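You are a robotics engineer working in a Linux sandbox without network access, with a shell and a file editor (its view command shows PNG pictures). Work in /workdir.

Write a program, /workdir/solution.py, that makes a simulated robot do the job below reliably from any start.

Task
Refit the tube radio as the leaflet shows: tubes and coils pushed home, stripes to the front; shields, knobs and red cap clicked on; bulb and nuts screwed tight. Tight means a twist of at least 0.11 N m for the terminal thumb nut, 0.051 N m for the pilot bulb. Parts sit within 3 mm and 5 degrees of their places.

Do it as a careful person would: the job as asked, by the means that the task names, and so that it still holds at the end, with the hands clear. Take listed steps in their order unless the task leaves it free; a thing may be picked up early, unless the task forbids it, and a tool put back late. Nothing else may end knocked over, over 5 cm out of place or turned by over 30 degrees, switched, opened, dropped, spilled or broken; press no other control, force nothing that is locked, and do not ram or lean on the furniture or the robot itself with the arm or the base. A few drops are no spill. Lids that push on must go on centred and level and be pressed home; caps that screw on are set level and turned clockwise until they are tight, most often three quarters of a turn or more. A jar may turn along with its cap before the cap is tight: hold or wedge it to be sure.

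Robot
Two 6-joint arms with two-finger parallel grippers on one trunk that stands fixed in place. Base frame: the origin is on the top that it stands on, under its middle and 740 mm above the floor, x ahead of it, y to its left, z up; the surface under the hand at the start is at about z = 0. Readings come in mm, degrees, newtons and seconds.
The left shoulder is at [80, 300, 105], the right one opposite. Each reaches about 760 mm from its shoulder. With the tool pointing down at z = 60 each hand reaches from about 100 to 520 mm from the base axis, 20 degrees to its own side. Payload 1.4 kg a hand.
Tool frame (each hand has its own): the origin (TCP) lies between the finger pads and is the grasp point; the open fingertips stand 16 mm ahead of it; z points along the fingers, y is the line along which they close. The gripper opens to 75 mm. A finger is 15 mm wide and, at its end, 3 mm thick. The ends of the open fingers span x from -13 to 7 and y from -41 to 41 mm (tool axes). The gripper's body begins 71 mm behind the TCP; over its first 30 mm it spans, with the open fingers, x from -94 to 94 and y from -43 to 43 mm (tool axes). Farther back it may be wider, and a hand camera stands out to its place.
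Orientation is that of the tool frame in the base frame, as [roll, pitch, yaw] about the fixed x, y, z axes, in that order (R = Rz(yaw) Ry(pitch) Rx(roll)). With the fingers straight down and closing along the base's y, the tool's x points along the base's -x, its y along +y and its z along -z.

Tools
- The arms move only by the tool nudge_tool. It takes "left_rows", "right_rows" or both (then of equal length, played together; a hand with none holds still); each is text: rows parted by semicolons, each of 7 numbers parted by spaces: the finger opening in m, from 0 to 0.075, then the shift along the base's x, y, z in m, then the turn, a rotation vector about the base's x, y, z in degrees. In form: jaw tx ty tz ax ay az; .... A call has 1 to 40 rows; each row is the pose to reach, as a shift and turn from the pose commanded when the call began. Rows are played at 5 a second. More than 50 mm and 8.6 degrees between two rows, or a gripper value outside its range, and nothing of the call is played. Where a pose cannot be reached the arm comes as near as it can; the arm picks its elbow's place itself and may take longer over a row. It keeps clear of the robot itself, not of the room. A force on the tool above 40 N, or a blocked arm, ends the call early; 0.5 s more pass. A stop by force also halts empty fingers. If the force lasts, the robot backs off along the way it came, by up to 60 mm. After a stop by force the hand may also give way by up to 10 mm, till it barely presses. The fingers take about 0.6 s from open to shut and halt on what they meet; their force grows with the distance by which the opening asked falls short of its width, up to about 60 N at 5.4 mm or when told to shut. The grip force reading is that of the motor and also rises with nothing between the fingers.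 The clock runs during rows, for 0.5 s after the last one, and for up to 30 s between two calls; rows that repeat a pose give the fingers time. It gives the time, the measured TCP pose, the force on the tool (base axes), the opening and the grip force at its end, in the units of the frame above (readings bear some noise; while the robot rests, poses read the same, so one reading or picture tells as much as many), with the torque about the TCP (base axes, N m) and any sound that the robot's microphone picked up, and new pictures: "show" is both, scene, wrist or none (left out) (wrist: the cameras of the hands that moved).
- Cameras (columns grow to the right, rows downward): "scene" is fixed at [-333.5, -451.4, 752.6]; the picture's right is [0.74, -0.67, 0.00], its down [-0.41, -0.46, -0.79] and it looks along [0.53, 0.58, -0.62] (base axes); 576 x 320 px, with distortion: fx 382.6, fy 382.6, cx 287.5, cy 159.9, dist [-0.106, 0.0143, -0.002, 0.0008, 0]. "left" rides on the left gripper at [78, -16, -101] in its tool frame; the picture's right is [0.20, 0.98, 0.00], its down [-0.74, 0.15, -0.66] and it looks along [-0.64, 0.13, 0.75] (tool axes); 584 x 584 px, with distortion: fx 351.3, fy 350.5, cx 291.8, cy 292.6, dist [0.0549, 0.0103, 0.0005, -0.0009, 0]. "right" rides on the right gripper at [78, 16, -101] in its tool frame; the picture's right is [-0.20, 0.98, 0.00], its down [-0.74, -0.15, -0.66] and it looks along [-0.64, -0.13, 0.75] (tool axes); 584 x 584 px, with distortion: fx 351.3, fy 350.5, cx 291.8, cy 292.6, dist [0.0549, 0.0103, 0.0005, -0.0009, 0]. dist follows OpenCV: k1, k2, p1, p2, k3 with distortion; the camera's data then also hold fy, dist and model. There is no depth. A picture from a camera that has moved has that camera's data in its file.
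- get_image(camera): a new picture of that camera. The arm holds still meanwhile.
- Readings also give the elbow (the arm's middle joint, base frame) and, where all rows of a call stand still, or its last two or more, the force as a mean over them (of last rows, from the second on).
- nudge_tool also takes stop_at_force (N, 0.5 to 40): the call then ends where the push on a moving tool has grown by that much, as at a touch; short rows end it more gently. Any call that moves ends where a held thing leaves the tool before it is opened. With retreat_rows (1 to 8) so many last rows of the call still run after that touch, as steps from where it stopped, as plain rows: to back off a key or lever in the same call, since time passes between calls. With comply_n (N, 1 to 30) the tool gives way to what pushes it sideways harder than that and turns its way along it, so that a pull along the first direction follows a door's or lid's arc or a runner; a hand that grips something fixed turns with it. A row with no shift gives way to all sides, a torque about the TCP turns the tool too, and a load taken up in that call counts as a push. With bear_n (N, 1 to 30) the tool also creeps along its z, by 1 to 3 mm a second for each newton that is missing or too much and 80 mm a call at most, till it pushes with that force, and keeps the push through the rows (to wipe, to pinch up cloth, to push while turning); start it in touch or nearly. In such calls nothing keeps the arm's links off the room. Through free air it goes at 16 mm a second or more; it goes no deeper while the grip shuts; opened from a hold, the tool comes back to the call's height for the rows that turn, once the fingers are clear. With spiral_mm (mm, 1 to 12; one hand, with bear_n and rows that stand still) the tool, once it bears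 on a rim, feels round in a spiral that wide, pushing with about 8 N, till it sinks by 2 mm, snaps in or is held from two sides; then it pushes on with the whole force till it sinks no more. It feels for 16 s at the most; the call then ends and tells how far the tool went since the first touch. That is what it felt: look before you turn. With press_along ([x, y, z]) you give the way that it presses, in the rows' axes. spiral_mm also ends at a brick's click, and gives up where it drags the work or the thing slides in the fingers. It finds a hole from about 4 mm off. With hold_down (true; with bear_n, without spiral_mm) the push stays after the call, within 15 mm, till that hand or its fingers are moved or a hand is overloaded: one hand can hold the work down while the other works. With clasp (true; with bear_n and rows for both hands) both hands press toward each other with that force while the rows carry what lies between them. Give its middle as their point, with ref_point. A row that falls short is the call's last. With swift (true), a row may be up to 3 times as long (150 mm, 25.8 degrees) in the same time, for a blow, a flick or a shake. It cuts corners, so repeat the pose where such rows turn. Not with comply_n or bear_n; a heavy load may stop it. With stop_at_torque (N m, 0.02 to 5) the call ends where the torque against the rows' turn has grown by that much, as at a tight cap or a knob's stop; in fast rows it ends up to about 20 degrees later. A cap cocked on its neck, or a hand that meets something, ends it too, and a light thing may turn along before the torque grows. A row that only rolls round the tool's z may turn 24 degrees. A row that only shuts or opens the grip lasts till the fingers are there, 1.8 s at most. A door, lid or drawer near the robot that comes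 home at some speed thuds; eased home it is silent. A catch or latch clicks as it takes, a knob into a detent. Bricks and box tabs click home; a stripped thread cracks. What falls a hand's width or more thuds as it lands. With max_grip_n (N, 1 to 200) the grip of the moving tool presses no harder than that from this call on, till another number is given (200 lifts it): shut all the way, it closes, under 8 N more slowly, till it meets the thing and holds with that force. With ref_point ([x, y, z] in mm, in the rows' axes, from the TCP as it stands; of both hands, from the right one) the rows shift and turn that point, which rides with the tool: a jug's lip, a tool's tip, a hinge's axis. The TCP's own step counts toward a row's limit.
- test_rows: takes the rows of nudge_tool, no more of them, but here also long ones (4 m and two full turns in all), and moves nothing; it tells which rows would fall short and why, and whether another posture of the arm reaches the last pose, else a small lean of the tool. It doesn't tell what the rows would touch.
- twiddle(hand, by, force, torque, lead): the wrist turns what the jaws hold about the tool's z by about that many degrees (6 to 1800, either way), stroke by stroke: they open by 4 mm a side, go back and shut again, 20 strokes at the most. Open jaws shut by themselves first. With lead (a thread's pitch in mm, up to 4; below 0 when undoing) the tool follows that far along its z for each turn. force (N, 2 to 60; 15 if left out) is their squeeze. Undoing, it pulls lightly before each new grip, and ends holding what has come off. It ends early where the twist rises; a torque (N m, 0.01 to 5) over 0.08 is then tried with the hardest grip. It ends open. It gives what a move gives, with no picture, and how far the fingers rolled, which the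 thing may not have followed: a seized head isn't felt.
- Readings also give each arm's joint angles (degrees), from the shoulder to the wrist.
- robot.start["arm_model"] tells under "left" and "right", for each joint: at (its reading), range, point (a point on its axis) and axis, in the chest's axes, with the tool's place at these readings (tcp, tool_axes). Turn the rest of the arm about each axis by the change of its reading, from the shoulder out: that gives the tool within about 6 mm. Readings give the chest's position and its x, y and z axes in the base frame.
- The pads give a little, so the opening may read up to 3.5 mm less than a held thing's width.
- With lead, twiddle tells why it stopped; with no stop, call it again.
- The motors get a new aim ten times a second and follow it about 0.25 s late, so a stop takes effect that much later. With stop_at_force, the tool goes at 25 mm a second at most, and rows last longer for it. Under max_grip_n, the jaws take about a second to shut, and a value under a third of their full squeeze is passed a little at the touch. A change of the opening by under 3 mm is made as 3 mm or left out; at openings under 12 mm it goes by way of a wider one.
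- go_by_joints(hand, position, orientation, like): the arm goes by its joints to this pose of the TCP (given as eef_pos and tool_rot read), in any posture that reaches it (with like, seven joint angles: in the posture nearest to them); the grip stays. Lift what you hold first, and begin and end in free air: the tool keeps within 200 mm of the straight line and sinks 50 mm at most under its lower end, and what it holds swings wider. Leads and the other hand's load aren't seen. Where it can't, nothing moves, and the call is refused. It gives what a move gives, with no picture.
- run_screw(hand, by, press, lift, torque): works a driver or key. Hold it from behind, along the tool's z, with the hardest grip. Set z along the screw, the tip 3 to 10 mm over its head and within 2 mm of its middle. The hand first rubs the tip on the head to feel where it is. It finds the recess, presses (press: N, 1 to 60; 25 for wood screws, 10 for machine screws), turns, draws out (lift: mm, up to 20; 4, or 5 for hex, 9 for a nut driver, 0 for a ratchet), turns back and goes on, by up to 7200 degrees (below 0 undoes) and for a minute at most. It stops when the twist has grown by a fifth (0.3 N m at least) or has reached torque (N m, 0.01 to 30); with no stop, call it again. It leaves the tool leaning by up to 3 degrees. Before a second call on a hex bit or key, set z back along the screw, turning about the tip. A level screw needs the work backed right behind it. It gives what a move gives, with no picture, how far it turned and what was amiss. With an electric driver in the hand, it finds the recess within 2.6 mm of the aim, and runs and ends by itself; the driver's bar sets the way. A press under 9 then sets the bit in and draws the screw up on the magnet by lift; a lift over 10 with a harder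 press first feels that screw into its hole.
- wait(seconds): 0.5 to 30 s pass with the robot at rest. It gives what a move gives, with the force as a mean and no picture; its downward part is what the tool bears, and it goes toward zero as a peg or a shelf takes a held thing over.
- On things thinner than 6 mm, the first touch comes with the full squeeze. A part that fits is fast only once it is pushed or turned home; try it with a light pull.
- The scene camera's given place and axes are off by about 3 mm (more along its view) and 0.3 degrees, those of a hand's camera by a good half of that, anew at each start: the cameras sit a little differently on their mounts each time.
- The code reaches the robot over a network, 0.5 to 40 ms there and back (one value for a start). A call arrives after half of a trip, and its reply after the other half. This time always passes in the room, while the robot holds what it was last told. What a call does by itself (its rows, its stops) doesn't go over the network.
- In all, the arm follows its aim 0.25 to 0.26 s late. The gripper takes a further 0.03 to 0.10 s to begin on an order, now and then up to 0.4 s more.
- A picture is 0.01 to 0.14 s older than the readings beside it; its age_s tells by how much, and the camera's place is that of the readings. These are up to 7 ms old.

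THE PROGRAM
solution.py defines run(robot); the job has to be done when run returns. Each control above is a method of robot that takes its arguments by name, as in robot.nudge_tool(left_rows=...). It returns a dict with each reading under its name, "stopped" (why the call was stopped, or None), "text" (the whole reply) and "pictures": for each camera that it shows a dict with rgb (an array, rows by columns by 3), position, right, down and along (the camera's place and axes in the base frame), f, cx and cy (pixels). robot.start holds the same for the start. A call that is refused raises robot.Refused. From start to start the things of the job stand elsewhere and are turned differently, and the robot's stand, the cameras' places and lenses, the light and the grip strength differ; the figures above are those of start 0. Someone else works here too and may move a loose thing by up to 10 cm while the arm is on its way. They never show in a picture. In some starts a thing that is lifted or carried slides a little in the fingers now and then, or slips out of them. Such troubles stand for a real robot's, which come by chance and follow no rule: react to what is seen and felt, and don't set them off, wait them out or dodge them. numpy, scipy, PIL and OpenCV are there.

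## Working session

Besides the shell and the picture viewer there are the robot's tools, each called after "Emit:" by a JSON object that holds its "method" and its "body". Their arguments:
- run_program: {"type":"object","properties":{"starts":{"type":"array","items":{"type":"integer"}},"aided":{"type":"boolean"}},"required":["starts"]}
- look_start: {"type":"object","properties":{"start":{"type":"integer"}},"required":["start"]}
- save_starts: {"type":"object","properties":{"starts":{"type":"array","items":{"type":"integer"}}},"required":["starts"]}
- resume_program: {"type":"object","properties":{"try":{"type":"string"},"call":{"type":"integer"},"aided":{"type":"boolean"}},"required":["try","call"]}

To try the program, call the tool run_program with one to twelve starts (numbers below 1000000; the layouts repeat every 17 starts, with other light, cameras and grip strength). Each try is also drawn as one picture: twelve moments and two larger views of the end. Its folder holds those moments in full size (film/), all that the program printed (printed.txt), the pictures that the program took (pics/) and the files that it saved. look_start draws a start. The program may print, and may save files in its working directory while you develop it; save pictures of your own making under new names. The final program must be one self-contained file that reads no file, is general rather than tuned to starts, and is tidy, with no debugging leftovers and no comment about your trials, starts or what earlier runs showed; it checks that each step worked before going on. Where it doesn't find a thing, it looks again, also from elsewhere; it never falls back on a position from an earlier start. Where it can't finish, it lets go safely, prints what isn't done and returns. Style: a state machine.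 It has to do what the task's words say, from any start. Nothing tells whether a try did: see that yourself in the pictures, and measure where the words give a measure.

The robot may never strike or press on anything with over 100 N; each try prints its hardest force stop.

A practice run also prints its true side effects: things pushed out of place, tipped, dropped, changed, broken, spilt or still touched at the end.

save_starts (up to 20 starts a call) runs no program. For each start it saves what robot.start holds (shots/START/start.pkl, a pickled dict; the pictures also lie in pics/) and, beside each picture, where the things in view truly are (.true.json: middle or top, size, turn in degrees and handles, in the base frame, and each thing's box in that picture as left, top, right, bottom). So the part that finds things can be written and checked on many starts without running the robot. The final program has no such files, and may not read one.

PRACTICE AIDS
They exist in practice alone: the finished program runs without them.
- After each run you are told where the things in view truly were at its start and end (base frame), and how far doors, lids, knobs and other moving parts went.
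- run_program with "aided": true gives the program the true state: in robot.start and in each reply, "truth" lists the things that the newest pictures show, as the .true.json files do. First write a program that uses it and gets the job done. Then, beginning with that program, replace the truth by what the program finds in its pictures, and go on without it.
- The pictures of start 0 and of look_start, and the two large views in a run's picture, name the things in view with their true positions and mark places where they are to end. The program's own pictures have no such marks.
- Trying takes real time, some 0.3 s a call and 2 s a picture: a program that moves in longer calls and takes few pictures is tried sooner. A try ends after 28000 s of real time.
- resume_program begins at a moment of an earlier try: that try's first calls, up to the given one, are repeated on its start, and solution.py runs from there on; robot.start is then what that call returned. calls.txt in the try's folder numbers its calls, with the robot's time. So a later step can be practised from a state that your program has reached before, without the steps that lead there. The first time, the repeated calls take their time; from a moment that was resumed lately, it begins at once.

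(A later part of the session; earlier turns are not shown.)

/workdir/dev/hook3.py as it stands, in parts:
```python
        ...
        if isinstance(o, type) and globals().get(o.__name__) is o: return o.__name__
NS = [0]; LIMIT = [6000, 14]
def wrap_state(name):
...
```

```bash
cd /workdir/src; cat 80_handling.py 90_job.py
```

```text
# ---------------------------------------------------------------------------------- handling

class Grip:
    """One part in one hand, from the approach to the release."""

    def __init__(self, bench, part, move):
        self.bench, self.part, self.kind = bench, part, part.kind
        self.move, self.arm = move, move.arm
        self.origin = self.target = part.frame
        self.anchor = self.hold = move.hold  # anchor: as it was taken, or last slipped or touched
        self.depth_doubt = 3.0               # how far it may be off along the camera's sight
        self.missed = False                  # whether the hand did not find it

    @property
    def frame(self):
        """Where the held part is."""
        return self.arm.tool @ inverse(self.hold)

    @property
    def height(self):
        return self.frame[2, 3] - self.target[2, 3]

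    @property
    def holding(self):
        return self.arm.jaw == 0 and self.arm.width > 0.8 * self.kind.radius

    @property
    def clicked(self):
        return 'snap' in self.arm.heard or 'click' in self.arm.heard

    def over(self, height):
        """The tool's pose with the part this high over its target."""
        return shifted(self.target, height * UP) @ self.hold

    def hover(self, rise=0.0):
        return hovering(self.over(0), self.kind.extent(self.target)[1] + rise)

    # Picking up.

    def refit(self, spread, reaches):
        """Correct the place of the part at rest by a picture from this hand; gives its sureness."""
        part, view = self.part, self.arm.look()
        blocks = self.bench.blocks(None, part)
        part.frame = match_part(self.kind, part.frame, [view], spread, reaches, blocks).frame
        if self.kind.stripe and not part.step:
            self.bench.views.append(view)
            part.frame, part.stripe_seen = find_stripe(self.kind, part.frame, self.bench.views, blocks)
        self.origin = self.target = part.frame
        return sureness(self.kind, part.frame, [view], blocks)

    def approach(self):
        """Hover over the part; False if it lies otherwise than planned."""
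        arm, planned = self.arm, self.target
        arm.jaw = self.move.opening
        self.bench.go(arm, arm.model.joints(self.hover()))
        if self.refit(on_table(2.5, 2 * self.part.lying, 0.6), (12, 8, 4, 2)) < (0.1 if self.part.step else 0.17):
            self.missed = True
            raise Trouble(f'the {self.kind.name} does not show under the hand')
        change = twist_between(planned, self.target)
        return length(change[:3]) < 6 and length(change[3:]) < 10

    def take(self):
        arm = self.arm
        arm.trim = np.maximum(self.hover()[2, 3] - arm.tool[2, 3], 0) * UP
        arm.settle(self.hover(-10), tries=1)
        if length(arm.settle(self.over(0))) > 3:
            raise Trouble(f'the fingers do not get round the {self.kind.name}')
        self.refit(on_table(1.5, 2 * self.part.lying, 0.5), (6, 3, 2))
        self.close()

    def close(self):
        """Shut the fingers, which draws the part to their middle and squares it."""
        arm = self.arm
        pinch = pose(self.hold[2, 3] * UP)
        held = inverse(arm.tool) @ self.target @ pinch
        arm.set_jaw(0, max_grip_n=200)
        if not 1.2 * self.kind.radius < arm.width < 2 * self.kind.radius + 3:
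            arm.set_jaw(self.move.opening)
            self.missed = True
            raise Trouble(f'the fingers missed the {self.kind.name}')
        square = np.cross(held[:3, 2], unit(held[:3, 2] * (1, 0, 1)))
        square = unit(square) * np.degrees(np.arcsin(length(square)))
        self.anchor = self.hold = pinch @ inverse(twisted(held, np.r_[0, -held[1, 3], 0, square]))
        if self.part.lying:
            self.origin = self.target = self.frame
        arm.heard = ''

    def lift(self):
        self.arm.load = moved_spheres(inverse(self.hold), self.kind.spheres())
        self.arm.glide(self.over(15), 30)
        self.arm.glide(self.hover())
        self.measure(self.arm.look())

    def sight_axes(self, point):
        """The tool's axes, turned about its y till z runs from the camera to a point of the part."""
        x, _, z = placed(inverse(self.hold), point) - self.arm.model.mount()[:3, 3]
        return self.arm.tool[:3, :3] @ rot(1, np.degrees(np.arctan2(x, z)))

    def play_in_fingers(self, slide, swing):
        """The spread of a part that may slide and swing between the pads."""
        axes = self.sight_axes(self.kind.middle)
        shifts, turns = axes * (slide, 0.5, min(slide, self.depth_doubt)), axes * (0.6, swing, 0.6)
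        lever = placed(self.frame, self.kind.middle) - self.arm.tool[:3, 3]
        return np.block([[shifts, np.radians(np.cross(turns.T, lever).T)], [np.zeros((3, 3)), turns]])

    def measure(self, view):
        """Find how the part sits in the fingers."""
        kind, tool = self.kind, self.arm.tool
        if not self.holding:
            raise Trouble(f'the {kind.name} has slipped out of the fingers')
        blocks = self.bench.blocks(None, self.part)
        frame = tool @ inverse(self.anchor)
        match = match_part(kind, frame, [view], self.play_in_fingers(0.7, 1.5), (6, 4, 2), blocks)
        wide = self.play_in_fingers(4, 8)
        slipped = max((match_part(kind, frame, [view], wide, (10, 6, 3, 2), blocks, wide[:, ::2] @ slip)
                       for slip in itertools.product((-1.2, 0, 1.2), repeat=3)), key=lambda other: other.found)
        if slipped.found > 1.25 * match.found + 3 and slipped.share > match.share + 0.12:
            match, self.anchor = slipped, inverse(slipped.frame) @ tool
        frame = match.frame
        if kind.stripe:
            turned_frame, shows = find_stripe(kind, frame, [view], blocks)
            if shows:
                self.anchor = inverse(turned_frame) @ frame @ self.anchor
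                frame, self.part.stripe_seen = turned_frame, True
        self.hold, self.part.frame = inverse(frame) @ tool, frame
        self.arm.load = moved_spheres(inverse(self.hold), kind.spheres())
        return match

    # Carrying and setting down.

    def carry(self, target, rise=0.0):
        arm, kind = self.arm, self.kind
        cost = access_costs(arm, (target @ self.hold)[None], kind.extent(target)[1] + rise, kind.opening,
                            self.bench.blocks(arm, self.part), 3)
        if target is not self.origin and not np.isfinite(cost[0]):
            raise Trouble(f'the {kind.name} sits awkwardly in the fingers')
        self.target = target
        self.bench.go(arm, arm.model.joints(self.hover(rise)), self.part)

    def line_up(self, height, within=0.45):
        return self.arm.settle(self.over(height), placed(inverse(self.hold), -self.kind.pins * UP), within)

    def set_down(self):
        self.measure(self.arm.look())
        over_holder = gaps_at(self.target[:3, 3], self.bench.holders) < 3
        self.line_up(5 + self.kind.pins * over_holder, 0.8)
        self.arm.glide(self.over(-3), 15)

    def rise(self, rise=0.0):
        """Go straight up if the hand is down at its target."""
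        tool, hover = self.arm.tool, self.hover(rise)
        if length((tool - hover)[:2, 3]) < 30 and tool[2, 3] < hover[2, 3] - 3:
            self.arm.glide(shifted(tool, (hover - tool)[2, 3] * UP))
            self.arm.hang_free()

    def release(self):
        arm = self.arm
        if self.holding:
            with suppress(Trouble):
                arm.glide(arm.tool)
            self.part.frame = self.target
        arm.set_jaw(self.move.opening if self.target is self.origin else self.kind.opening)
        arm.load = arm.load[:0]
        self.rise()

    def abandon(self):
        """Lower what is still in the hand till it rests on something, and let go."""
        if self.holding:
            lowest = self.kind.extent(self.frame)[0]
            self.arm.send(line(self.arm.aim, shifted(self.arm.aim, -lowest * UP), 40), stop_at_force=12)
            self.target = self.frame
            self.release()

    # Fitting.

    def sight(self, home):
        """Measure the part and the plate in one picture."""
        view = self.arm.look()
        self.measure(view)
        self.target = self.bench.as_seen(view, home)

    def feel(self, reach, force):
        """Stir the part's foot on its socket in a widening spiral."""
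        offsets = ring(np.linspace(0, reach, 9 * reach + 10), 0, 40 * np.arange(9 * reach + 10))
        drags = 0.12 * offsets + 0.25 * force * offsets / np.maximum(length(offsets), 1.5)[:, None]
        tool, foot = self.over(self.height - 3), placed(self.frame, -self.kind.pins * UP)
        self.arm.play([self.arm.aim_for(shifted(tool, offset), drag - force * UP, foot)
                       for offset, drag in zip(offsets, drags)])

    def push(self, force):
        self.arm.glide(self.over(self.height), 20, -force * UP, self.frame[:3, 3])

    def ease(self):
        """Take the load off, so that the arm reads true."""
        for force in (3, 1):
            self.push(force)

    def started(self, give=0.0):
        """Whether the part has sunk into its socket by more than the arm's give."""
        gap, aside = self.kind.gap, length((self.frame - self.target)[:2, 3])
        return self.clicked or self.height < gap - max(2.8, 0.28 * gap) - give and aside < 3.5 + give

    def touched(self, missed):
        """Correct the hold by the height at which the part stands on its socket. If it has missed
        the hole, it was most likely misjudged along the camera's sight."""
        ray = self.sight_axes((0, 0, 0))[:, 2]
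        way = UP + 8 * missed * ray * ray[2]
        if length((self.frame - self.target)[:2, 3]) < 6:
            shift = way * np.clip(self.kind.gap - self.height, -5, 5) / (way[2] + 0.2)
            self.anchor = self.hold = inverse(shifted(self.frame, shift)) @ self.arm.tool
            self.depth_doubt = 0.4

    def insert(self, home):
        """Get the part started in its socket; a touch beside the hole shows how high the rim is."""
        kind, arm, gap = self.kind, self.arm, self.kind.gap
        self.sight(home)
        if kind.stripe and not self.part.stripe_seen:
            raise Trouble(f'the stripe of the {kind.name} does not show')
        if self.height > kind.clear - kind.seat > gap:
            self.line_up(kind.clear - kind.seat + 5, 1)
        arm.heard, give = '', 0.05 + 1.2 * flex(arm.hand, self.over(gap), home[:3, 3])
        attempts = [(4, 0, 0), (0, 0, 0), (0, 2, 1), (0, 3, 3), (0, 2, 5), (4, 0, 0), (0, 4, 2), (0, 3, 6), (0, 6, 4)]
        for aside, reach, weight in attempts[kind is not BULB:]:
            arm.glide(self.over(gap + 12))
            self.sight(shifted(home, (aside, 0, 0)))
            self.line_up(gap + 3, 0.45 + aside / 5)
            arm.glide(self.over(gap - 4), 20)
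            if reach:
                self.feel(reach, weight)
            for force in (5,) if aside else (5, 8, 11, 14):
                self.push(force)
                if self.started(0.5 + give * force):
                    return
            self.ease()
            if self.started(aside / 4):
                return
            self.touched(not aside)
        raise Trouble(f'the {kind.name} does not go into its place')

    def press(self):
        """Push harder and harder till the part clicks; whether it did."""
        for force in range(8, 37, 4):
            self.push(force)
            if self.clicked:
                break
        self.ease()
        return self.clicked

    def furthest_turn(self, way):
        """How far the hand can turn about the part from where it is."""
        arm, turns = self.arm, way * np.arange(8, 241, 8)
        joints = arm.model.joints(self.target @ pose(axes=rot(2, turns)) @ self.hold)
        joints = joints[np.logical_and.accumulate(joint_room(joints) > 3)]
        if not len(joints):
            return 0
        free = arm.room(joints, self.bench.blocks(arm, self.part), self.kind.opening)[:, 0] > 3
        free &= ~arm.falls_short(forward(arm.hand, joints), self.kind.opening)
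        return way * 8 * np.logical_and.accumulate(free).sum()

    def screw(self):
        """Turn the part clockwise, stroke by stroke; whether it got tight."""
        kind, arm, level, stops = self.kind, self.arm, self.height, 0
        height, depth = kind.grips[0]
        self.hold = pose((height + depth) * UP, rot(2, heading(-self.hold[:3, 0])) @ FINGERS_DOWN)
        least, most = self.furthest_turn(-1), self.furthest_turn(1)

        def turn():
            middle = (least + most) / 2
            return middle + wrapped(heading((self.frame @ inverse(self.target))[:3, 0]) - middle)

        def tools(turns):
            return shifted(self.target, level * UP) @ pose(axes=rot(2, turns)) @ self.hold

        def stroke_to(end, step, force):
            turns = np.linspace(turn(), end, int(abs(end - turn()) / step) + 2)[1:]
            return [arm.aim_for(tool, -force * UP) for tool in tools(turns)]

        for _ in range(6 + 4000 // max(most - least, 60)):
            arm.set_jaw(kind.opening)
            arm.play(stroke_to(most, 18, 0), swift=True)
            arm.settle(tools(most), within=0.9, tries=3)
            seen = match_part(kind, shifted(self.target, level * UP), [arm.look()], on_table(0.3, 0, 2), (8, 4, 2))
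            level = np.clip(seen.frame[2, 3] - self.target[2, 3], -0.5, kind.gap)
            arm.set_jaw(0, max_grip_n=round(4000 * kind.twist / kind.radius))
            if not self.holding:
                raise Trouble(f'the {kind.name} is no longer between the fingers')
            reason = arm.send(stroke_to(least, 4 if stops else 7, 3), stop_at_torque=1.5 * kind.twist)
            stops = stops + 1 if 'torque' in reason and most - turn() < 35 else 0
            if stops == 2:
                return True
        return False
# ------------------------------------------------------------------------- the state machine

State = Enum('State', 'SURVEY CHOOSE SEARCH INSPECT PLAN PICK SET_DOWN INSERT FASTEN CHECK '
                      'RECOVER FINISH DONE')


class Job:
    """Each state is a method that gives the next state; a Trouble leads to RECOVER."""
    MOST_TROUBLES, MOST_MOVES = 10, 24  # for one step

    def __init__(self, robot):
        self.robot, self.bench = robot, Bench(robot)
        self.done, self.troubles, self.moves = [], Counter(), Counter()
        self.shunned, self.lost_at = [], []
        self.step = self.part = self.grip = None

    @property
    def kind(self):
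        return self.step[0]

    @property
    def home(self):
        return self.bench.chassis @ pose((*self.step[1], self.kind.seat))

    def run(self):
        state = State.SURVEY
        while state is not State.DONE:
            try:
                state = getattr(self, state.name.lower())()
            except (Trouble, self.robot.Refused) as trouble:
                print(f'{state.name}: {trouble}.')
                self.troubles[self.step] += 1
                state = State.RECOVER if self.troubles[self.step] <= self.MOST_TROUBLES else State.FINISH

    def survey(self):
        bench = self.bench
        if bench.chassis is None:
            bench.find_radio()
        for arm in bench.arms:
            bench.calibrate(arm)
        bench.measure_table(25)
        bench.fixtures[-1] = find_leaflet(bench.views, bench.chassis) or bench.fixtures[-1]
        bench.explore()
        bench.seek(list(bench.missing()), [bench.chassis[:3, 3]], 16)
        return State.CHOOSE

    def choose(self):
        """The next step of the leaflet; where the order is free, awkward parts come last."""
        def candidates(step):
            wanted = sum(other[0] is step[0] for other in STEPS if other not in self.done)
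            return [part for part in self.bench.parts if part.step is step] or self.bench.loose(step[0])[:wanted]

        groups = [[step for step in group if step not in self.done] for group in LEAFLET]
        if not any(groups):
            return State.FINISH
        self.step = min(next(filter(None, groups)),
                        key=lambda step: (self.troubles[step] // 2, any(part.lying for part in candidates(step))))
        parts = candidates(self.step)
        if not parts:
            return State.SEARCH
        self.part = parts[self.troubles[self.step] // 2 % len(parts)]
        return State.PLAN if self.part.step else State.INSPECT

    def lose(self, place):
        """Strike the part off the list and look round its last place."""
        print(f'The {self.kind.name} is not where it was.')
        self.bench.parts = [part for part in self.bench.parts if part is not self.part]
        self.lost_at.append(place * (1, 1, 0))
        self.bench.views = []
        for side in (-1, 1):
            self.bench.look_at(self.lost_at[-1] + 20 * UP, np.array([0, 0.3 * side, 1]), (280, 330))
        self.bench.take_stock(place, 170)
        return State.SEARCH

    def search(self):
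        bench, places = self.bench, self.lost_at or [self.bench.chassis[:3, 3]]
        if not bench.seek([self.kind], places, 12):
            bench.views, bench.phantoms = [], []
            bench.explore()
            if not bench.seek([self.kind], places, 20):
                self.troubles[self.step] += 4
                raise Trouble(f'the {self.kind.name} is not to be found')
        return State.CHOOSE

    def inspect(self):
        self.moves[self.step] += 1
        if self.moves[self.step] > self.MOST_MOVES:
            return State.FINISH
        part = self.bench.inspect(self.part)
        if part is None:
            return self.lose(self.part.middle)
        self.part = part
        if self.kind.stripe:
            self.bench.seek_stripe(part)
        return State.PLAN

    def plan(self):
        self.moves[self.step] += 1
        if self.moves[self.step] > self.MOST_MOVES:
            return State.FINISH
        regrip = REGRIP + max(0, self.moves[self.step] - 6)
        move = Planner(self.bench, self.part, self.home, self.shunned, regrip).next_move()
        if move is None:
            raise Trouble(f'no hand gets at the {self.kind.name}')
        self.grip = Grip(self.bench, self.part, move)
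        return State.PICK

    def pick(self):
        grip, part = self.grip, self.part
        if not grip.approach():
            return State.PLAN
        grip.take()
        if not part.step:
            grip.lift()
            return State.INSERT if grip.move.to_socket else State.SET_DOWN
        grip.target = shifted(grip.target, (self.home - grip.target)[2, 3] * UP)
        if part.fastenings and not part.fast and grip.height > 0.6 * self.kind.gap:
            grip.insert(self.home)
        return State.FASTEN

    def set_down(self):
        self.grip.carry(self.grip.move.goal)
        self.grip.set_down()
        self.grip.release()
        self.grip = None
        return State.INSPECT

    def insert(self):
        grip, move = self.grip, self.grip.move
        grip.carry(move.goal, self.kind.rise)
        grip.insert(move.goal)
        self.part.step = self.step
        if self.kind.pins or grip.clicked or fastening_costs(grip.arm, self.kind, move.goal, move.hold) <= REGRIP:
            return State.FASTEN
        grip.ease()
        grip.release()
        return State.CHECK

    def fasten(self):
        if self.kind.twist:
            self.grip.ease()
        self.part.fast |= self.grip.screw() if self.kind.twist else self.grip.press()
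        self.part.fastenings += 1
        self.grip.release()
        return State.CHECK

    def check(self):
        """A part is done when it is fast and the pictures do not show it standing out, or when,
        after the hardest push, they show it all the way down."""
        bench, part, heights = self.bench, self.part, []
        bench.views, self.grip = [self.grip.arm.look()], None
        for side in (0, -1, 1):
            view = bench.look_at(part.middle, np.array([-1, side, 1.2]), part=part) if side else bench.views[0]
            heights += [height for height in [view and bench.gauge(part, self.home, view)] if height is not None]
            if heights and (part.fast and min(heights) < 2.5 or not part.fastenings):
                break
        pressed_home = part.fastenings and not self.kind.twist and heights and np.median(heights) < 1
        if pressed_home or part.fast and (len(heights) < 2 or min(heights) < 2.5):
            part.frame = self.home
            self.done.append(self.step)
            self.shunned, self.lost_at, bench.phantoms = [], [], []
            return State.CHOOSE
        if not heights:
            bench.strays.add(self.kind)
            return self.lose(part.middle)
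        part.frame = shifted(self.home, np.median(heights) * UP)
        return State.PLAN

    def let_go(self):
        """Put a carried part back, open the hand and take it clear."""
        grip = self.grip
        if grip.holding and len(grip.arm.load) and not self.part.step:
            grip.rise(self.kind.rise * grip.move.to_socket)
            grip.carry(grip.origin)
            grip.set_down()
        grip.release()

    def recover(self):
        grip = self.grip
        if grip is None:
            return State.CHOOSE if self.step else State.SURVEY
        dropped, place = len(grip.arm.load) and not grip.holding, grip.frame[:3, 3]
        if dropped:
            self.bench.strays.add(self.kind)
        else:
            self.shunned.append(grip.over(0))
        self.let_go()
        if self.part.step:
            return State.CHECK
        self.grip = None
        if grip.missed and self.part.sureness < 0.42 and self.troubles[self.step] > 1:
            self.bench.phantoms.append(self.part)
            return self.lose(self.part.middle)
        return self.lose(place) if dropped else State.CHOOSE

    def finish(self):
        failures = Trouble, self.robot.Refused
        if self.grip:
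            with suppress(*failures):
                self.let_go()
            with suppress(*failures):
                self.grip.abandon()
        for arm in self.bench.arms:
            with suppress(*failures):
                self.bench.park(arm)
        left = [step[0].name for step in STEPS if step not in self.done]
        print('Not done: ' + ', '.join(left) + '.' if left else 'The radio is refitted.')
        return State.DONE


def run(robot):
    Job(robot).run()
```

```bash
cd /workdir/src; cat 40_vision.py 44_finding.py
```

```text
# ---------------------------------------------------------------------------------- pictures

def camera_pose(data):
    axes = np.array([data['right'], data['down'], data['along']], float).T
    return pose(data['position'], Rotation.from_matrix(axes).as_matrix())


def white_balance(pictures):
    """Gains that give the table its usual green in one camera's pictures."""
    pixels = np.concatenate([rgb[::4, ::4].reshape(-1, 3) for rgb in pictures]).astype(float)
    red, green, blue = pixels.T
    table = (green ** 2 > 1.3 * red * blue) & (green > np.maximum(red, blue)) & (green > 50)
    return TABLE_GREEN / np.median(pixels[table], 0) if table.sum() > 200 else np.ones(3)


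class View:
    """A picture of a hand camera, with the colour classes of all that the hand leaves free."""

    def __init__(self, data, model, joints, width, gains):
        self.model, self.joints, self.width = model, joints, width
        self.focus, self.centre = np.array([data['f'], data['fy']]), np.array([data['cx'], data['cy']])
        self.distortion, self.rgb = data['dist'], data['rgb']
        self.place()
        self.classify(gains)

    def place(self):
        self.camera = self.model.tool(self.joints) @ self.model.mount()
        self.eye = self.camera[:3, 3]

    def classify(self, gains):
        smooth = cv2.GaussianBlur(self.rgb.astype(np.float32), (0, 0), 0.7) * np.float32(gains)
        hsv = cv2.cvtColor(smooth, cv2.COLOR_RGB2HSV)
        hsv[..., 0] = (hsv[..., 0] + 60) % 360 - 60
        self.classes = np.full(hsv.shape[:2], bits('any'), np.uint16)
        for name, ranges in COLOURS.items():
            self.classes[cv2.inRange(hsv, *np.array(ranges, float).T.copy()) > 0] |= bits(name)
        hulls = [list(itertools.product((-95, 10), (-70, 70), (-90, -58)))]
        for side in (-1, 1):
            hulls.append([(x, side * (self.width / 2 + y), depth) for depth in (16, -22, -38, -52, -68)
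                          for x in finger_section(depth)[:2] for y in (0, finger_section(depth)[2])])
        for hull in hulls:
            seen = placed(inverse(self.model.mount()), hull)
            corners = cv2.convexHull(np.int32(seen[:, :2] / seen[:, 2:] * self.focus + self.centre))
            cv2.fillConvexPoly(self.classes, corners, 0)
            cv2.polylines(self.classes, [corners], True, 0, 5)

    def project(self, points):
        seen = (points - self.eye) @ self.camera[:3, :3]
        flat = np.clip(seen[..., :2] / np.maximum(seen[..., 2:], 1e-3), -2, 2)
        square = np.sum(flat ** 2, -1, keepdims=True)
        k1, k2, p1, p2 = self.distortion[:4]
        scale = 1 + square * (k1 + k2 * square) + 2 * flat @ [[p2], [p1]]
        return (flat * scale + square * (p2, p1)) * self.focus + self.centre

    def classes_at(self, pixels):
        """Zero where a pixel is outside the picture or shows the hand."""
        column, row = np.moveaxis(np.rint(pixels).astype(int), -1, 0)
        rows, columns = self.classes.shape
        inside = (row >= 0) & (row < rows) & (column >= 0) & (column < columns)
        return self.classes[row * inside, column * inside] * inside

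    def sees(self, points, blocks):
        seen = self.classes_at(self.project(points)) > 0
        seen[seen] = in_sight(points[seen], self.eye, blocks)
        return seen

    def edges(self, frame, contour, reach):
        """Seek the edge across each contour point, up to reach pixels away.

        Gives how each point moves with a twist of the frame and with the contour's growth, how
        far off its edge is, and how sure that edge is.
        """
        points, tangents, outward, inner, outer = contour
        points = placed(frame, points)
        pixels = self.project(points)
        slope = np.stack([self.project(points + step) - pixels for step in np.eye(3) / 100], -1) * 100
        normal = unit(turned(slope @ frame[:3, :3], tangents))[:, ::-1] * (1, -1)
        normal *= np.sign(np.sum(normal * turned(slope @ frame[:3, :3], outward), -1))[:, None]
        offsets = np.arange(-reach - 2.5, reach + 2.6, 0.5)
        across = np.float32(pixels[:, None] + offsets[:, None] * normal[:, None])
        colours = cv2.remap(self.rgb, across, None, cv2.INTER_CUBIC).astype(float)
        classes = self.classes_at(across)
        step = length(colours[:, 7:-3] + colours[:, 6:-4] - colours[:, 4:-6] - colours[:, 3:-7])
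        before, after = classes[:, :-10], classes[:, 10:]
        fits = (before & inner[:, None] > 0) * 0.7 + 0.3
        fits *= ((after & outer[:, None] > 0) & (after & inner[:, None] == 0)) * 0.5 + 0.5
        peaks = (step >= np.roll(step, 1, 1)) & (step >= np.roll(step, -1, 1))
        peaks[:, [0, -1]] = False
        sure = peaks * fits * step / (step + 30) * (before > 0) * (after > 0)
        best = np.argmax(sure * (1 - 0.3 * np.abs(offsets[5:-5]) / reach), 1)
        low, top, high = (step[np.arange(len(best)), (best + i) % step.shape[1]] for i in (-1, 0, 1))
        miss = offsets[best + 5] + 0.25 * (high - low) / np.maximum(2 * top - high - low, 1e-3)
        shift, lever = np.einsum('ni,nij->nj', normal, slope), points - frame[:3, 3]
        change = np.c_[shift, np.radians(np.cross(lever, shift)), np.sum(lever * shift, 1)]
        seen = (classes[:, len(offsets) // 2 - 5] > 0) & (classes[:, len(offsets) // 2 + 5] > 0)
        return change[seen], miss[seen], sure[np.arange(len(best)), best][seen]


def in_sight(points, eyes, blocks):
    """Whether no block stands between points and eyes."""
    shares = np.linspace(0.14, 0.9, 24 if blocks else 1)[:, None] ** 2
    rays = points[..., None, :] + (eyes - points)[..., None, :] * shares
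    return clearance(np.insert(rays, 3, 0, -1), blocks, 0.1) > 0


@dataclass
class Match:
    frame: np.ndarray
    covariance: np.ndarray
    found: float  # contour points that have their edge
    share: float  # ... as a share of those in view


def match_edges(views, contour_of, frame, spread, reaches, noise=1.0, start=np.zeros(6)):
    """Move a frame till its contour lies on the edges of the pictures.

    The columns of spread are the twists by which the frame may be off, one deviation each.
    The contour's size may be a little off too, and blur may swell it.
    """
    spread = np.c_[spread, np.zeros((6, 2))]
    state = np.linalg.lstsq(spread, start, rcond=None)[0]
    for reach in reaches:
        now = twisted(frame, spread @ state)
        contours = [(view, contour_of(now, view)) for view in views]
        edges = [view.edges(now, contour, reach) for view, contour in contours if len(contour[0])]
        if not edges:
            return Match(frame, spread @ spread.T, 0, 0)
        change, miss, sure = (np.concatenate(column) for column in zip(*edges))
        change = np.c_[change[:, :6] @ spread[:, :-2], 0.012 * change[:, 6], np.full(len(miss), 0.5)]
        step, state[-2:] = np.zeros_like(state), 0
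        for scale in np.geomspace(reach, max(0.9, reach / 4), 5):
            weight = sure / (1 + ((miss - change @ step) / scale) ** 2) ** 2 / noise ** 2
            normal = change.T * weight @ change + np.eye(len(state))
            step = np.linalg.solve(normal, change.T @ (weight * miss) - state)
        state = state + step
    found = np.sum(np.minimum(1, 2.5 * sure) * (np.abs(miss - change @ step) < 1.2))
    return Match(twisted(frame, spread @ state), spread @ np.linalg.solve(normal, spread.T),
                 found, found / max(len(miss), 1))


def agreement(view, points, colours):
    """For each point: 1 if it shows one of its colours, -1 if another, 0 if it is not seen."""
    classes = view.classes_at(view.project(points))
    return (classes & colours > 0) * 2.0 - (classes > 0)


def search(score, frame, spread, rounds=4, count=600):
    """The best of many random frames round the given one, closing in round by round."""
    random = np.random.default_rng(0)
    best = np.zeros(spread.shape[1])
    for scale in 1.3 * 0.55 ** np.arange(rounds):
        states = best + scale * random.normal(size=(count, len(best))) * (np.arange(count) > 0)[:, None]
        twists = states @ spread.T
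        frames = pose(frame[:3, 3] + twists[:, :3], from_rotvec(twists[:, 3:]) @ frame[:3, :3])
        scores = score(frames) - 0.002 * np.sum(states ** 2, 1)
        best = states[np.argmax(scores)]
    return twisted(frame, spread @ best)
# ------------------------------------------------------------------ finding things in pictures

def on_table(shift, turn, height=0.0, tilt=0.0):
    """The spread of a thing that rests on something level."""
    spread = np.diag([shift, shift, height, tilt, tilt, turn])
    return spread[:, spread.any(0)]


def spotted(frames, points):
    """The same points in each of many frames."""
    return points @ np.swapaxes(frames[:, :3, :3], 1, 2) + frames[:, None, :3, 3]


def find_leaflet(views, chassis):
    """The block taken by the sheet that leans back behind the chassis; None if it does not show."""
    def sheet(y, up):
        return np.stack(np.broadcast_arrays(0.45 * up, y, 0.89 * up), -1).reshape(-1, 3)

    along, up, ends = np.linspace(-195, 195, 9), np.arange(15, 150, 25), np.array([[-1], [1]])
    paper = np.r_[sheet(along, 10), sheet(ends * 200, up)]
    table = np.r_[sheet(along, 0) - (10, 0, 0), sheet(ends * 222, up)]
    colours = np.repeat([bits(LIGHT), bits('table wood')], [len(paper), len(table)])
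    behind = placed(chassis, sheet(1.5 * along, 60) + (180, 0, -PLATE_HEIGHT))
    blocks = chassis_blocks(chassis)[:2]
    views = sorted(views, key=lambda view: -view.sees(behind, blocks).sum() / length(view.eye - behind[4]))[:12]

    def score(frames):
        points = spotted(frames, np.r_[paper, table])
        return np.tanh(sum(agreement(view, points, colours) * view.sees(points, blocks) for view in views) / 3).mean(1)

    def contour(frame, view):
        edges = joined([stroke(*sheet(ends * 210, 0), -UP, LIGHT, 'table', 60)]
                       + [stroke(*sheet(y, np.array([0, 280])), (0, y, 0), LIGHT, 'any', 30) for y in (-210, 210)])
        return only(edges, in_sight(placed(frame, edges[0]), view.eye, blocks))

    frames = np.array([search(score, chassis @ pose((x, 0, -PLATE_HEIGHT)), on_table(1, 1) * (15, 70, 5), 5, 200)
                       for x in (125, 160, 195, 230)])
    scores = score(frames)
    if scores.max() < 0.3:
        return None
    frame = match_edges(views, contour, frames[np.argmax(scores)], on_table(8, 2), (10, 6, 4), 4).frame
    return Block(frame @ pose(axes=rot(1, 26)), (-2, -213, 0), (150, 213, 300))


def colour_share(views, points, colours, far=700, blocks=()):
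    """The share of the pictures in which each point has one of its colours; NaN if none shows it."""
    votes, seen = np.zeros((2, *points.shape[:-1]))
    for view in views:
        weight = np.maximum(1 - length(points - view.eye) / far, 0) ** 2
        classes = view.classes_at(view.project(points))
        if blocks:
            classes *= view.sees(points, blocks)
        votes += weight * (classes & colours > 0)
        seen += weight * (classes > 0)
    return votes / np.where(seen > 0.03, seen, np.nan)


def table_grid(walls, step, place=(0, 0), radius=np.inf):
    back, left, right = (wall.frame[i, 3] + sign * (wall.half[i] + 45)
                         for wall, i, sign in zip(walls, (0, 1, 1), (-1, -1, 1)))
    low, high = np.clip(np.add.outer((-radius, radius), place[:2]), (-20, right), (back, left))
    return np.dstack(np.mgrid[low[0]:high[0] + 2 * step:step, low[1]:high[1] + 2 * step:step, :1])


def boxes_round(mask, grid, least, height):
    """A block over each patch of a mask that covers at least so many square mm."""
    labels, count = ndimage.label(mask)
    step, blocks = grid[1, 0, 0] - grid[0, 0, 0], []
    for patch in (grid[labels == label + 1] for label in range(count)):
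        if len(patch) * step ** 2 >= least:
            middle, size, turn = cv2.minAreaRect(np.float32(patch[:, :2]))
            half = (np.array(size) + step) / 2
            blocks.append(Block(pose((*middle, 0), rot(2, turn)), (*-half, 0), (*half, height)))
    return blocks


def find_holders(views, walls):
    grid = table_grid(walls, 4)
    wood = colour_share(views, grid + HOLDER_HEIGHT * UP, bits('wood')) > 0.4
    wood = ndimage.binary_closing(ndimage.binary_opening(wood), iterations=4)
    wood &= colour_share(views, grid + HOLDER_HEIGHT * UP, bits('table')) < 0.25
    return boxes_round(ndimage.binary_opening(ndimage.binary_fill_holes(wood), np.ones((2, 2))),
                       grid, 4000, HOLDER_HEIGHT)


def find_clutter(views, walls, blocks):
    """Blocks over all else that is tall and covers a good piece of the table."""
    grid = table_grid(walls, 8)
    low = colour_share(views, grid, bits('table'), 1000) < 0.3
    low[low] = gaps_at(grid[low], blocks) > 20
    tall = low.copy()
    for height in (0, 60):
        tall[tall] = colour_share(views, grid[tall] + height * UP, bits('table'), 1000, blocks) < 0.3
    tall = ndimage.binary_dilation(ndimage.binary_opening(tall, np.ones((5, 5))), iterations=6, mask=low)
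    return boxes_round(ndimage.binary_dilation(tall, iterations=2), grid, 1500, 185)


def best_views(views, point, size, blocks, count=4):
    """Near pictures that show a point and its surroundings, from differing directions."""
    around = point + np.r_[ring(size, 0, np.arange(0, 360, 90)), [(0, 0, 0), (0, 0, size)]]
    views = [view for view in views if length(view.eye - point) < 560 and view.classes_at(view.project(point))]
    worth = np.array([view.sees(around, blocks).mean() ** 3 * 300 / length(view.eye - point) for view in views])
    rays, chosen = unit(np.reshape([view.eye for view in views], (-1, 3)) - point), []
    while len(chosen) < count and worth.max(initial=0) > 0.15:
        best = np.argmax(worth)
        chosen.append(views[best])
        worth *= np.minimum(angle_between(rays, rays[best]) / 35, 1)
    return chosen


def likeness(kind, frames, views):
    """From 0 to 1: how well the colours in and round each frame suit a part of this kind."""
    points, normals, colours, weights = kind.looks(frames[-1]).skin
    points, normals = spotted(frames, points), normals @ np.swapaxes(frames[:, :3, :3], 1, 2)
    sums = np.zeros((4, len(frames)))
    for view in views:
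        facing = np.sum(normals * unit(view.eye - points), -1)
        inside, outside = (view.classes_at(view.project(points + reach * normals))
                           for reach in (0, 2.5 + kind.radius / 6))
        face = weights * np.maximum(facing - 0.15, 0) * (inside > 0)
        rim = weights * np.maximum(0.4 - np.abs(facing), 0) * (outside > 0)
        apart = 0.5 * (outside & colours == 0) + 0.5 * (outside & bits('table wood') > 0)
        sums += [terms.sum(1) for terms in (face * (inside & colours > 0), face, rim * apart, rim)]
    sums[1::2] += weights.sum() * np.array([[0.01], [0.002]])
    return sums[0] / sums[1] * (0.2 + 0.8 * sums[2] / sums[3])


def match_part(kind, frame, views, spread, reaches, blocks=(), start=np.zeros(6)):
    """Fit a part by its edges; the turns of the spread and the first twist are about its middle."""
    def contour(centred, view):
        points, *rest = kind.looks(frame).contour(placed(inverse(centred), view.eye) + kind.middle)
        points = points - kind.middle
        return only((points, *rest), in_sight(placed(centred, points), view.eye, blocks))
    match = match_edges(views, contour, frame @ pose(kind.middle), spread, reaches, start=start)
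    match.frame = match.frame @ pose(-kind.middle)
    return match


def find_stripe(kind, frame, views, blocks):
    """The frame turned so that its stripe is where the pictures show or hide it, and whether
    it shows."""
    colours, top = kind.stripe
    radius, angles = kind.corners[1, 0], np.arange(180, 540)
    points = placed(frame, ring(radius, np.linspace(3, top - 2, 7)[:, None], angles))
    normals = ring(1, 0, angles) @ frame[:3, :3].T
    width = int(np.degrees(4 / radius))
    contrast, seen = np.zeros((2, 360))
    for view in views:
        facing = np.median(np.sum(normals * unit(view.eye - points), -1) * view.sees(points, blocks), 0)
        green = cv2.remap(view.rgb[..., 1], np.float32(view.project(points)), None, cv2.INTER_LINEAR)
        shade = ndimage.uniform_filter1d(np.log(green + 8.0), width // 2 | 1, mode='wrap')
        shade *= 1 if colours == LIGHT else -1
        flanks = np.maximum(np.roll(shade, width, 1), np.roll(shade, -width, 1))
        contrast = np.maximum(contrast, np.median(shade - flanks, 0) * (facing > 0.35))
        seen += facing > 0.5
    if contrast.max() < 0.3:
        hidden = np.argmin(ndimage.gaussian_filter1d(seen, 40, mode='wrap'))
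        return frame @ pose(axes=rot(2, hidden * (seen[0] > 0))), False
    frame = frame @ pose(axes=rot(2, np.argmax(contrast)))
    sides = joined([stroke((-radius, y, 1), (-radius, y, top - 1), (0, y, 0), colours, 'any', 10) for y in (-2, 2)])
    return match_edges(views[-1:], lambda *_: sides, frame, np.r_[0, 0, 0, 2 * frame[:3, 2]][:, None], (3, 2)).frame, True


def sureness(kind, frame, views, blocks):
    """From 0 to 1: how well a part in this frame suits the pictures' colours and edges."""
    edges = [match_part(kind, frame, [view], on_table(1.5, 1, 1), (4, 2), blocks).share for view in views]
    return np.sqrt(likeness(kind, frame[None], views)[0]) * np.mean(edges)


def closer_fit(kind, frame, views, blocks, shift):
    """The best frame near the given one for a part at rest."""
    back, lying = pose(-kind.middle), abs(frame[2, 2]) < 0.7
    frame = search(lambda frames: likeness(kind, frames @ back, views), frame @ pose(kind.middle),
                   on_table(shift, 10 * lying), 3, 40) @ back
    return match_part(kind, frame, views, on_table(3, 5 * lying), (6, 3), blocks).frame


def find_mast(views, frame, blocks):
    views = best_views(views, placed(frame, (40, 0, 30)), 30, blocks)
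    return closer_fit(MAST_FOOT, frame, views, blocks, 8) if views else frame


def usualness(kind, frames):
    """Parts are seldom upside down, and tubes seldom lie."""
    return np.where(frames[..., 2, 2] < (0.7 if kind.glass else -0.7), 0.7, 1)


def covered_spots(views, grid, holders):
    """The grid laid over the table and the holders; NaN where they show bare."""
    spots, ground = grid.astype(float), np.full(grid.shape[:2], bits('table'))
    for holder in holders:
        over = holder.distance(grid + UP) < 0
        spots[over, 2], ground[over] = HOLDER_HEIGHT, bits('table wood')
    return np.where(colour_share(views, spots + 7 * UP, ground)[..., None] < 0.55, spots, np.nan)


def guesses(kinds, views, spots, blocks):
    """Rough frames of parts that rest on a grid of spots 4 mm apart."""
    covered = np.isfinite(spots[..., 0])
    covered[covered] = gaps_at(spots[covered] + 7 * UP, blocks) > 4
    depth = ndimage.distance_transform_edt(covered) * 4 * bool(kinds)
    cells = np.argwhere(depth > 5)
    for tile in np.unique(cells // 12, axis=0):
        inside = cells[(cells // 12 == tile).all(1)]
        places, depths = spots[tuple(inside.T)], depth[tuple(inside.T)]
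        seeing = best_views(views, places[np.argmax(depths)] + 15 * UP, 14, blocks)
        for kind in kinds if seeing else ():
            tried = places[(inside % (1 + (kind.radius > 10)) == 0).all(1) & (depths > kind.radius / 3)]
            upright, lying, inverted = kind.rests
            sunk = tried - kind.pins * UP * (tried[:, 2:] == HOLDER_HEIGHT)
            for frames in (pose(sunk) @ upright, pose(tried)[:, None] @ [inverted, *SPINS[::3] @ lying]):
                frames = frames.reshape(-1, 4, 4)
                middles = spotted(frames, kind.middle[None])[:, 0]
                frames = frames[colour_share(seeing, middles, np.bitwise_or.reduce(kind.colours)) > 0.2]
                if len(frames):
                    scores = likeness(kind, frames, seeing) * usualness(kind, frames)
                    yield scores.max(), kind, frames[np.argmax(scores)]


def sightings(kinds, views, spots, blocks):
    """Likely parts of these kinds; several may claim the same place."""
    rough = sorted(guesses(kinds, views, spots, blocks), key=lambda guess: -guess[0])
    for kind in kinds:
        for frame in [frame for score, other, frame in rough if other is kind and score > 0.15][:12]:
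            seeing = best_views(views, placed(frame, kind.middle), kind.radius, blocks)
            for turn in (0, 180)[:bool(seeing) * (1 + (abs(frame[2, 2]) < 0.7))]:
                start = twisted(frame @ pose(kind.middle), np.r_[np.zeros(5), turn]) @ pose(-kind.middle)
                found = closer_fit(kind, start, seeing, blocks, kind.radius / 4)
                trust = usualness(kind, found) * (1 - 0.25 / len(seeing) ** 2)
                yield Part(kind, found, trust * sureness(kind, found, seeing, blocks))
```

```bash
cd /workdir/src; cat 65_bench.py; cd ../dev; sed -i 's/LIMIT = \[6000, 14\]/LIMIT = [9000, 14]/' hook3.py; python build.py final; cp ../solution.py final_pre026.py; python build.py hook kk hook3; python -m pyflakes sol.py 2>&1 | head; cat sh2.py sh3.py
```

```text
# --------------------------------------------------------------------------------- the bench

class Bench:
    """What is known about the things on the table, and the moves that serve to find it out."""

    def __init__(self, robot):
        self.arms = [Arm(robot, hand) for hand in SHOULDER]
        self.chassis, self.stand = None, pose()
        self.fixtures, self.holders, self.clutter, self.walls, self.unexplored = [], [], [], [], []
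        self.parts, self.phantoms, self.views = [], [], []
        self.strays = set()  # kinds that may have fallen on the chassis

    def other(self, arm):
        return self.arms[arm is self.arms[0]]

    def blocks(self, arm=None, *without):
        """All that stands about; for an arm that moves, also the other arm and the unknown."""
        blocks = stand_blocks(self.stand) + self.fixtures + self.holders + self.clutter + self.walls
        if arm:
            blocks += self.other(arm).blocks() + self.unexplored
        return blocks + [part.block() for part in self.parts if part not in without]

    def loose(self, kind=None):
        return [part for part in self.parts if not part.step and kind in (None, part.kind)]

    def missing(self):
        return Counter(kind for kind, _ in STEPS) - Counter(part.kind for part in self.parts)

    # Moving and looking.

    def in_the_open(self, arm, joints):
        return np.all(arm.room(joints, self.blocks(arm), arm.width) > (18, 14, 45), -1)

    def park(self, arm):
        if np.abs(arm.joints - arm.parked).max() > 5:
            arm.travel(arm.parked, self.blocks(arm))

    def go(self, arm, joints, *without):
        """Move one arm through the air, with the other out of its way."""
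        self.park(self.other(arm))
        arm.travel(np.asarray(joints, float), self.blocks(arm, *without))

    def look_at(self, target, direction=UP, distances=(170, 210, 260, 330), part=None):
        """One more picture of a place, from near this direction and unlike the last one."""
        options = []
        for arm in self.arms:
            joints, eyes = arm.outlooks(target, distances)
            joints, eyes = only((joints, eyes), self.in_the_open(arm, joints))
            rays = unit(eyes - target)
            solid = [block for block in self.blocks(arm, part) if block not in self.unexplored]
            costs = (angle_between(rays, unit(direction)) + length(eyes - target) / 5
                     + np.abs(joints - arm.joints).max(1) / 8)
            for point in target + ring(12, 0, np.arange(0, 360, 90)):
                costs += 25 * ~in_sight(point, eyes, solid)
            for view in self.views[-1:] if part else ():
                costs += 2 * np.maximum(35 - angle_between(rays, unit(view.eye - target)), 0)
            options += [(costs[i], arm, joints[i]) for i in np.argsort(costs)[:20:8]]
        for _, arm, joints in sorted(options, key=lambda option: option[0]):
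            try:
                self.go(arm, joints)
            except Trouble as trouble:
                print(f'Looking from elsewhere, as {trouble}.')
                continue
            self.views.append(arm.look())
            return self.views[-1]
        return None

    # The survey.

    def find_radio(self):
        for arm in self.arms:
            arm.travel(arm.joints - (0, 14, 4, 0, 0, 0), self.blocks(arm))
            self.park(arm)
        for posture in ((-22, 9, -7), (-30, 6, -7), (-26, 14, -20)):
            for arm in self.arms:
                for swing in (25, -17, -60):
                    self.go(arm, (arm.side * swing, *posture, 0, 0))
                    self.views.append(arm.look())
                arm.gains = white_balance([view.rgb for view in self.views[-3:]])
                for view in self.views[-3:]:
                    view.classify(arm.gains)
            self.chassis = find_chassis(self.views)
            if self.chassis is not None:
                leaflet = self.chassis @ pose((130, 0, -PLATE_HEIGHT), rot(1, 25))
                self.fixtures = [*chassis_blocks(self.chassis), Block(leaflet, (0, -340, 0), (100, 340, 300))]
                self.unexplored = unknown_blocks(self.chassis)
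                self.measure_table(-130)
                return
        raise Trouble('the radio is not to be seen')

    def measure_table(self, margin):
        """Keep the arms over the table, and park them as far outward as it allows."""
        for view in self.views:
            view.place()
        self.walls = table_walls(self.views, margin)
        for arm in self.arms:
            postures = np.array([arm.raised([arm.side * swing, 0, 0, 0, 0, 0]) for swing in range(0, 61, 5)])
            arm.parked = postures[max(0, np.sum(arm.room(postures, self.walls, 75)[:, 0] > 18) - 1)]

    def calibrate(self, arm, wanted=12):
        """Look at the plate from the postures that tell most about the arm."""
        outlooks = [arm.outlooks(placed(self.chassis, (10, y, 0)), (200, 270)) for y in (-70, 0, 70)]
        joints, eyes = joined(outlooks)
        joints = np.random.default_rng(0).permutation(joints[eyes[:, 2] > 190])[:2000]
        joints = joints[self.in_the_open(arm, joints)][:300]
        for _ in range(2 * wanted):
            if len(arm.model.sightings) >= wanted or not len(joints):
                break
            gain = np.linalg.slogdet(arm.model.doubt(joints))[1]
            if not arm.model.sightings:
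                gain = -(arm.model.tool(joints) @ arm.model.mount())[:, 2, 2] * 5
            best = joints[np.argmax(gain - np.abs(joints - arm.joints).max(1) / 150)]
            joints = joints[length(joints - best) > 25]
            with suppress(NoWay):
                self.go(arm, best)
                self.views.append(arm.look())
                learn_from_plate(self.views[-1], self.chassis, self.fixtures[1:])
        if len(arm.model.sightings) < 4:
            raise Trouble(f'the {arm.hand} camera cannot make out the plate')

    def explore(self):
        """Look over all the table within reach, and find what stands and lies on it."""
        self.unexplored = unknown_blocks(self.chassis)
        self.parts = [part for part in self.parts if part.step]
        for arm in self.arms[::-1]:
            for radius, swings in ((470, (-45, -17, 12, 40, 68)), (230, (90, 45, 0, -45, -85))):
                for target in SHOULDER[arm.hand] * (1, 1, 0) + ring(radius, 55, np.multiply(swings, arm.side)):
                    if gaps_at(target, self.walls) > -100:
                        self.look_at(target, UP, (240, 290))
        self.measure_table(25)
        shift = np.mean([arm.model.values[:3] for arm in self.arms], 0) * (0.6, 1, 0)
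        self.stand = find_mast(self.views, pose(shift), self.fixtures)
        self.holders, self.clutter = find_holders(self.views, self.walls), []
        for holder in self.holders:
            for side in (-1, 1):
                self.look_at(holder.frame[:3, 3] + 25 * UP, np.array([-1, 0.6 * side, 1]))
        filled = [Block(holder.frame, -holder.half, holder.half + 100 * UP) for holder in self.holders]
        self.clutter = find_clutter(self.views, self.walls, self.blocks() + filled)
        self.take_stock()
        self.unexplored = []

    # The parts.

    def take_stock(self, place=(0, 0), radius=np.inf):
        """Bring the list of parts in line with what the pictures show round a place."""
        blocks, known = self.blocks(None, *self.loose()), []
        for part in self.loose():
            views = best_views(self.views, part.middle, part.kind.radius, self.blocks(None, part))
            near = length(part.middle[:2] - place[:2]) < radius
            if not (near and views) or likeness(part.kind, part.frame[None], views)[0] > 0.1:
                known.append(part)
        self.parts = [part for part in self.parts if part.step]
        grid = table_grid(self.walls, 4, place, radius)
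        known += sightings(self.missing(), self.views, covered_spots(self.views, grid, self.holders), blocks)
        plate = np.where(self.fixtures[0].distance(grid + UP)[..., None] < 0, grid + PLATE_HEIGHT * UP, np.nan)
        known += [part for part in sightings(self.strays & set(self.missing()), self.views, plate, blocks)
                  if part.sureness > 0.33]
        for surplus, least in ((False, 0.27), (True, 0.38)):
            for part in sorted(known, key=lambda part: -part.sureness):
                rivals = self.parts + [other for other in self.phantoms if part.sureness < other.sureness + 0.1]
                if part.sureness > least and (surplus or self.missing()[part.kind]):
                    if not any(part.overlaps(other) for other in rivals):
                        self.parts.append(part)

    def seek(self, kinds, places, looks):
        """Look wherever the table has not been seen bare, near these places first."""
        grid, tried = table_grid(self.walls, 6), []
        reach = np.min([length((grid - shoulder)[..., :2]) for shoulder in SHOULDER.values()], 0)
        away = np.min([length((grid - place)[..., :2]) for place in places], 0)
        while len(tried) < looks and any(self.missing()[kind] for kind in kinds):
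            bare = colour_share(self.views, grid + 5 * UP, bits('table')) > 0.4
            depth = ndimage.distance_transform_edt(np.pad(
                ~bare & (reach < 680) & (gaps_at(grid + 9 * UP, self.blocks() + tried) > 3), 1))[1:-1, 1:-1] * 6
            if depth.max() < 10:
                break
            spot = grid[depth > 10][np.argmax((3 * np.minimum(depth, 60) - away)[depth > 10])]
            tried.append(column(pose(spot), 45, 0, 20))
            if self.look_at(spot + 10 * UP, UP, (240, 290, 360)):
                self.take_stock(spot, 170)
        return not any(self.missing()[kind] for kind in kinds)

    def inspect(self, part):
        """What close pictures show in place of a loose part; None if it is not of its kind."""
        kind, self.views = part.kind, []
        side = -part.frame[:3, 2 if part.lying else 0]
        target = part.middle if part.lying or not kind.stripe else placed(part.frame, 18 * UP)
        for direction in (side + 0.7 * UP, side + 3 * UP, 0.9 * UP - side)[:2 + (kind is SHIELD and part.lying)]:
            self.look_at(target, direction, part=part)
        self.parts.remove(part)
        before = list(self.parts)
        self.take_stock(part.middle, 20 + kind.radius)
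        found = [new for new in self.loose(kind) if new not in before]
        return min(found, key=lambda new: length(new.middle - part.middle), default=None)

    def seek_stripe(self, part):
        """Look round a part till its stripe shows, as far as the arms can."""
        for looks_left in (2, 1, 0):
            part.frame, part.stripe_seen = find_stripe(part.kind, part.frame, self.views, self.blocks(None, part))
            if part.stripe_seen or not looks_left:
                return
            self.look_at(placed(part.frame, 10 * UP), 0.6 * UP - part.frame[:3, 0], part=part)

    def as_seen(self, view, frame):
        """Where a frame on the chassis is to the arm that took this picture."""
        plate = match_plate(view, self.chassis, self.blocks())
        return view.camera @ inverse(plate.frame) @ frame if plate.share > 0.5 else frame

    def gauge(self, part, home, view):
        """How far a part stands out of its place; None if the picture does not show it there."""
        home = self.as_seen(view, home)
        blocks = [block for block in self.blocks() if length((block.frame - home)[:2, 3]) > 8]
        matches = [match_part(part.kind, shifted(home, height * UP), [view], on_table(0.4, 0, 2, 0.5), (5, 3, 2), blocks)
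                   for height in np.arange(0, part.kind.gap, 3)]
        best = max(matches, key=lambda match: match.share)
        shows = best.share > 0.3 and likeness(part.kind, best.frame[None], [view])[0] > 0.12
        return best.frame[2, 3] - home[2, 3] if shows else None
python3.13: No module named pyflakes
from t6 import *
R=[]
for run in [RUNS[int(i)] for i in sys.argv[1:]]:
    C,T,W=world(run);V=loadv(run);B=chassis_blocks(C)+stand_blocks(W)
    for t in T:
        if t['name']=='tube shield':
            F=tframes(t,W)[0];G=twisted(F@pose(SHIELD.middle),np.r_[0,0,0,0,0,180])@pose(-SHIELD.middle);S=best_views(V,placed(F,SHIELD.middle),20,B)
            if not S: continue
            def ev(F,S): X=closer_fit(SHIELD,F,S,B,5);return sureness(SHIELD,X,S,B),placed(inverse(F),placed(X,SHIELD.middle))-SHIELD.middle
            a,b=ev(F,S),ev(G,S)
            print(run[-2:],f'{a[0]:.2f}/{b[0]:.2f} ax {a[1][2]:4.1f}',*[f'| {unit(eye(F,v)-SHIELD.middle)[2]:4.1f} {ev(F,[v])[0]:.2f}/{ev(G,[v])[0]:.2f}' for v in S])
from t6 import *
ims=[]
for run in [RUNS[int(i)] for i in sys.argv[1:]]:
    C,T,W=world(run);V=loadv(run);B=chassis_blocks(C)+stand_blocks(W)
    for t in T:
        if t['name']=='tube shield':
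            F=tframes(t,W)[0];S=best_views(V,placed(F,SHIELD.middle),20,B);X=closer_fit(SHIELD,F,S,B,5)
            for v in (S*2)[:3]:
                m=match_part(SHIELD,X,[v],on_table(1.5,1,1),(4,2),B)
                im=crop(v,LYING_SHIELD,m.frame,230,zoom=1.1);cv2.putText(im,f'{run[-2:]} L{likeness(SHIELD,X[None],[v])[0]:.2f} E{m.share:.2f}',(2,12),0,.45,(255,255,0));ims.append(im)
mont(ims,6,name='sh')
```

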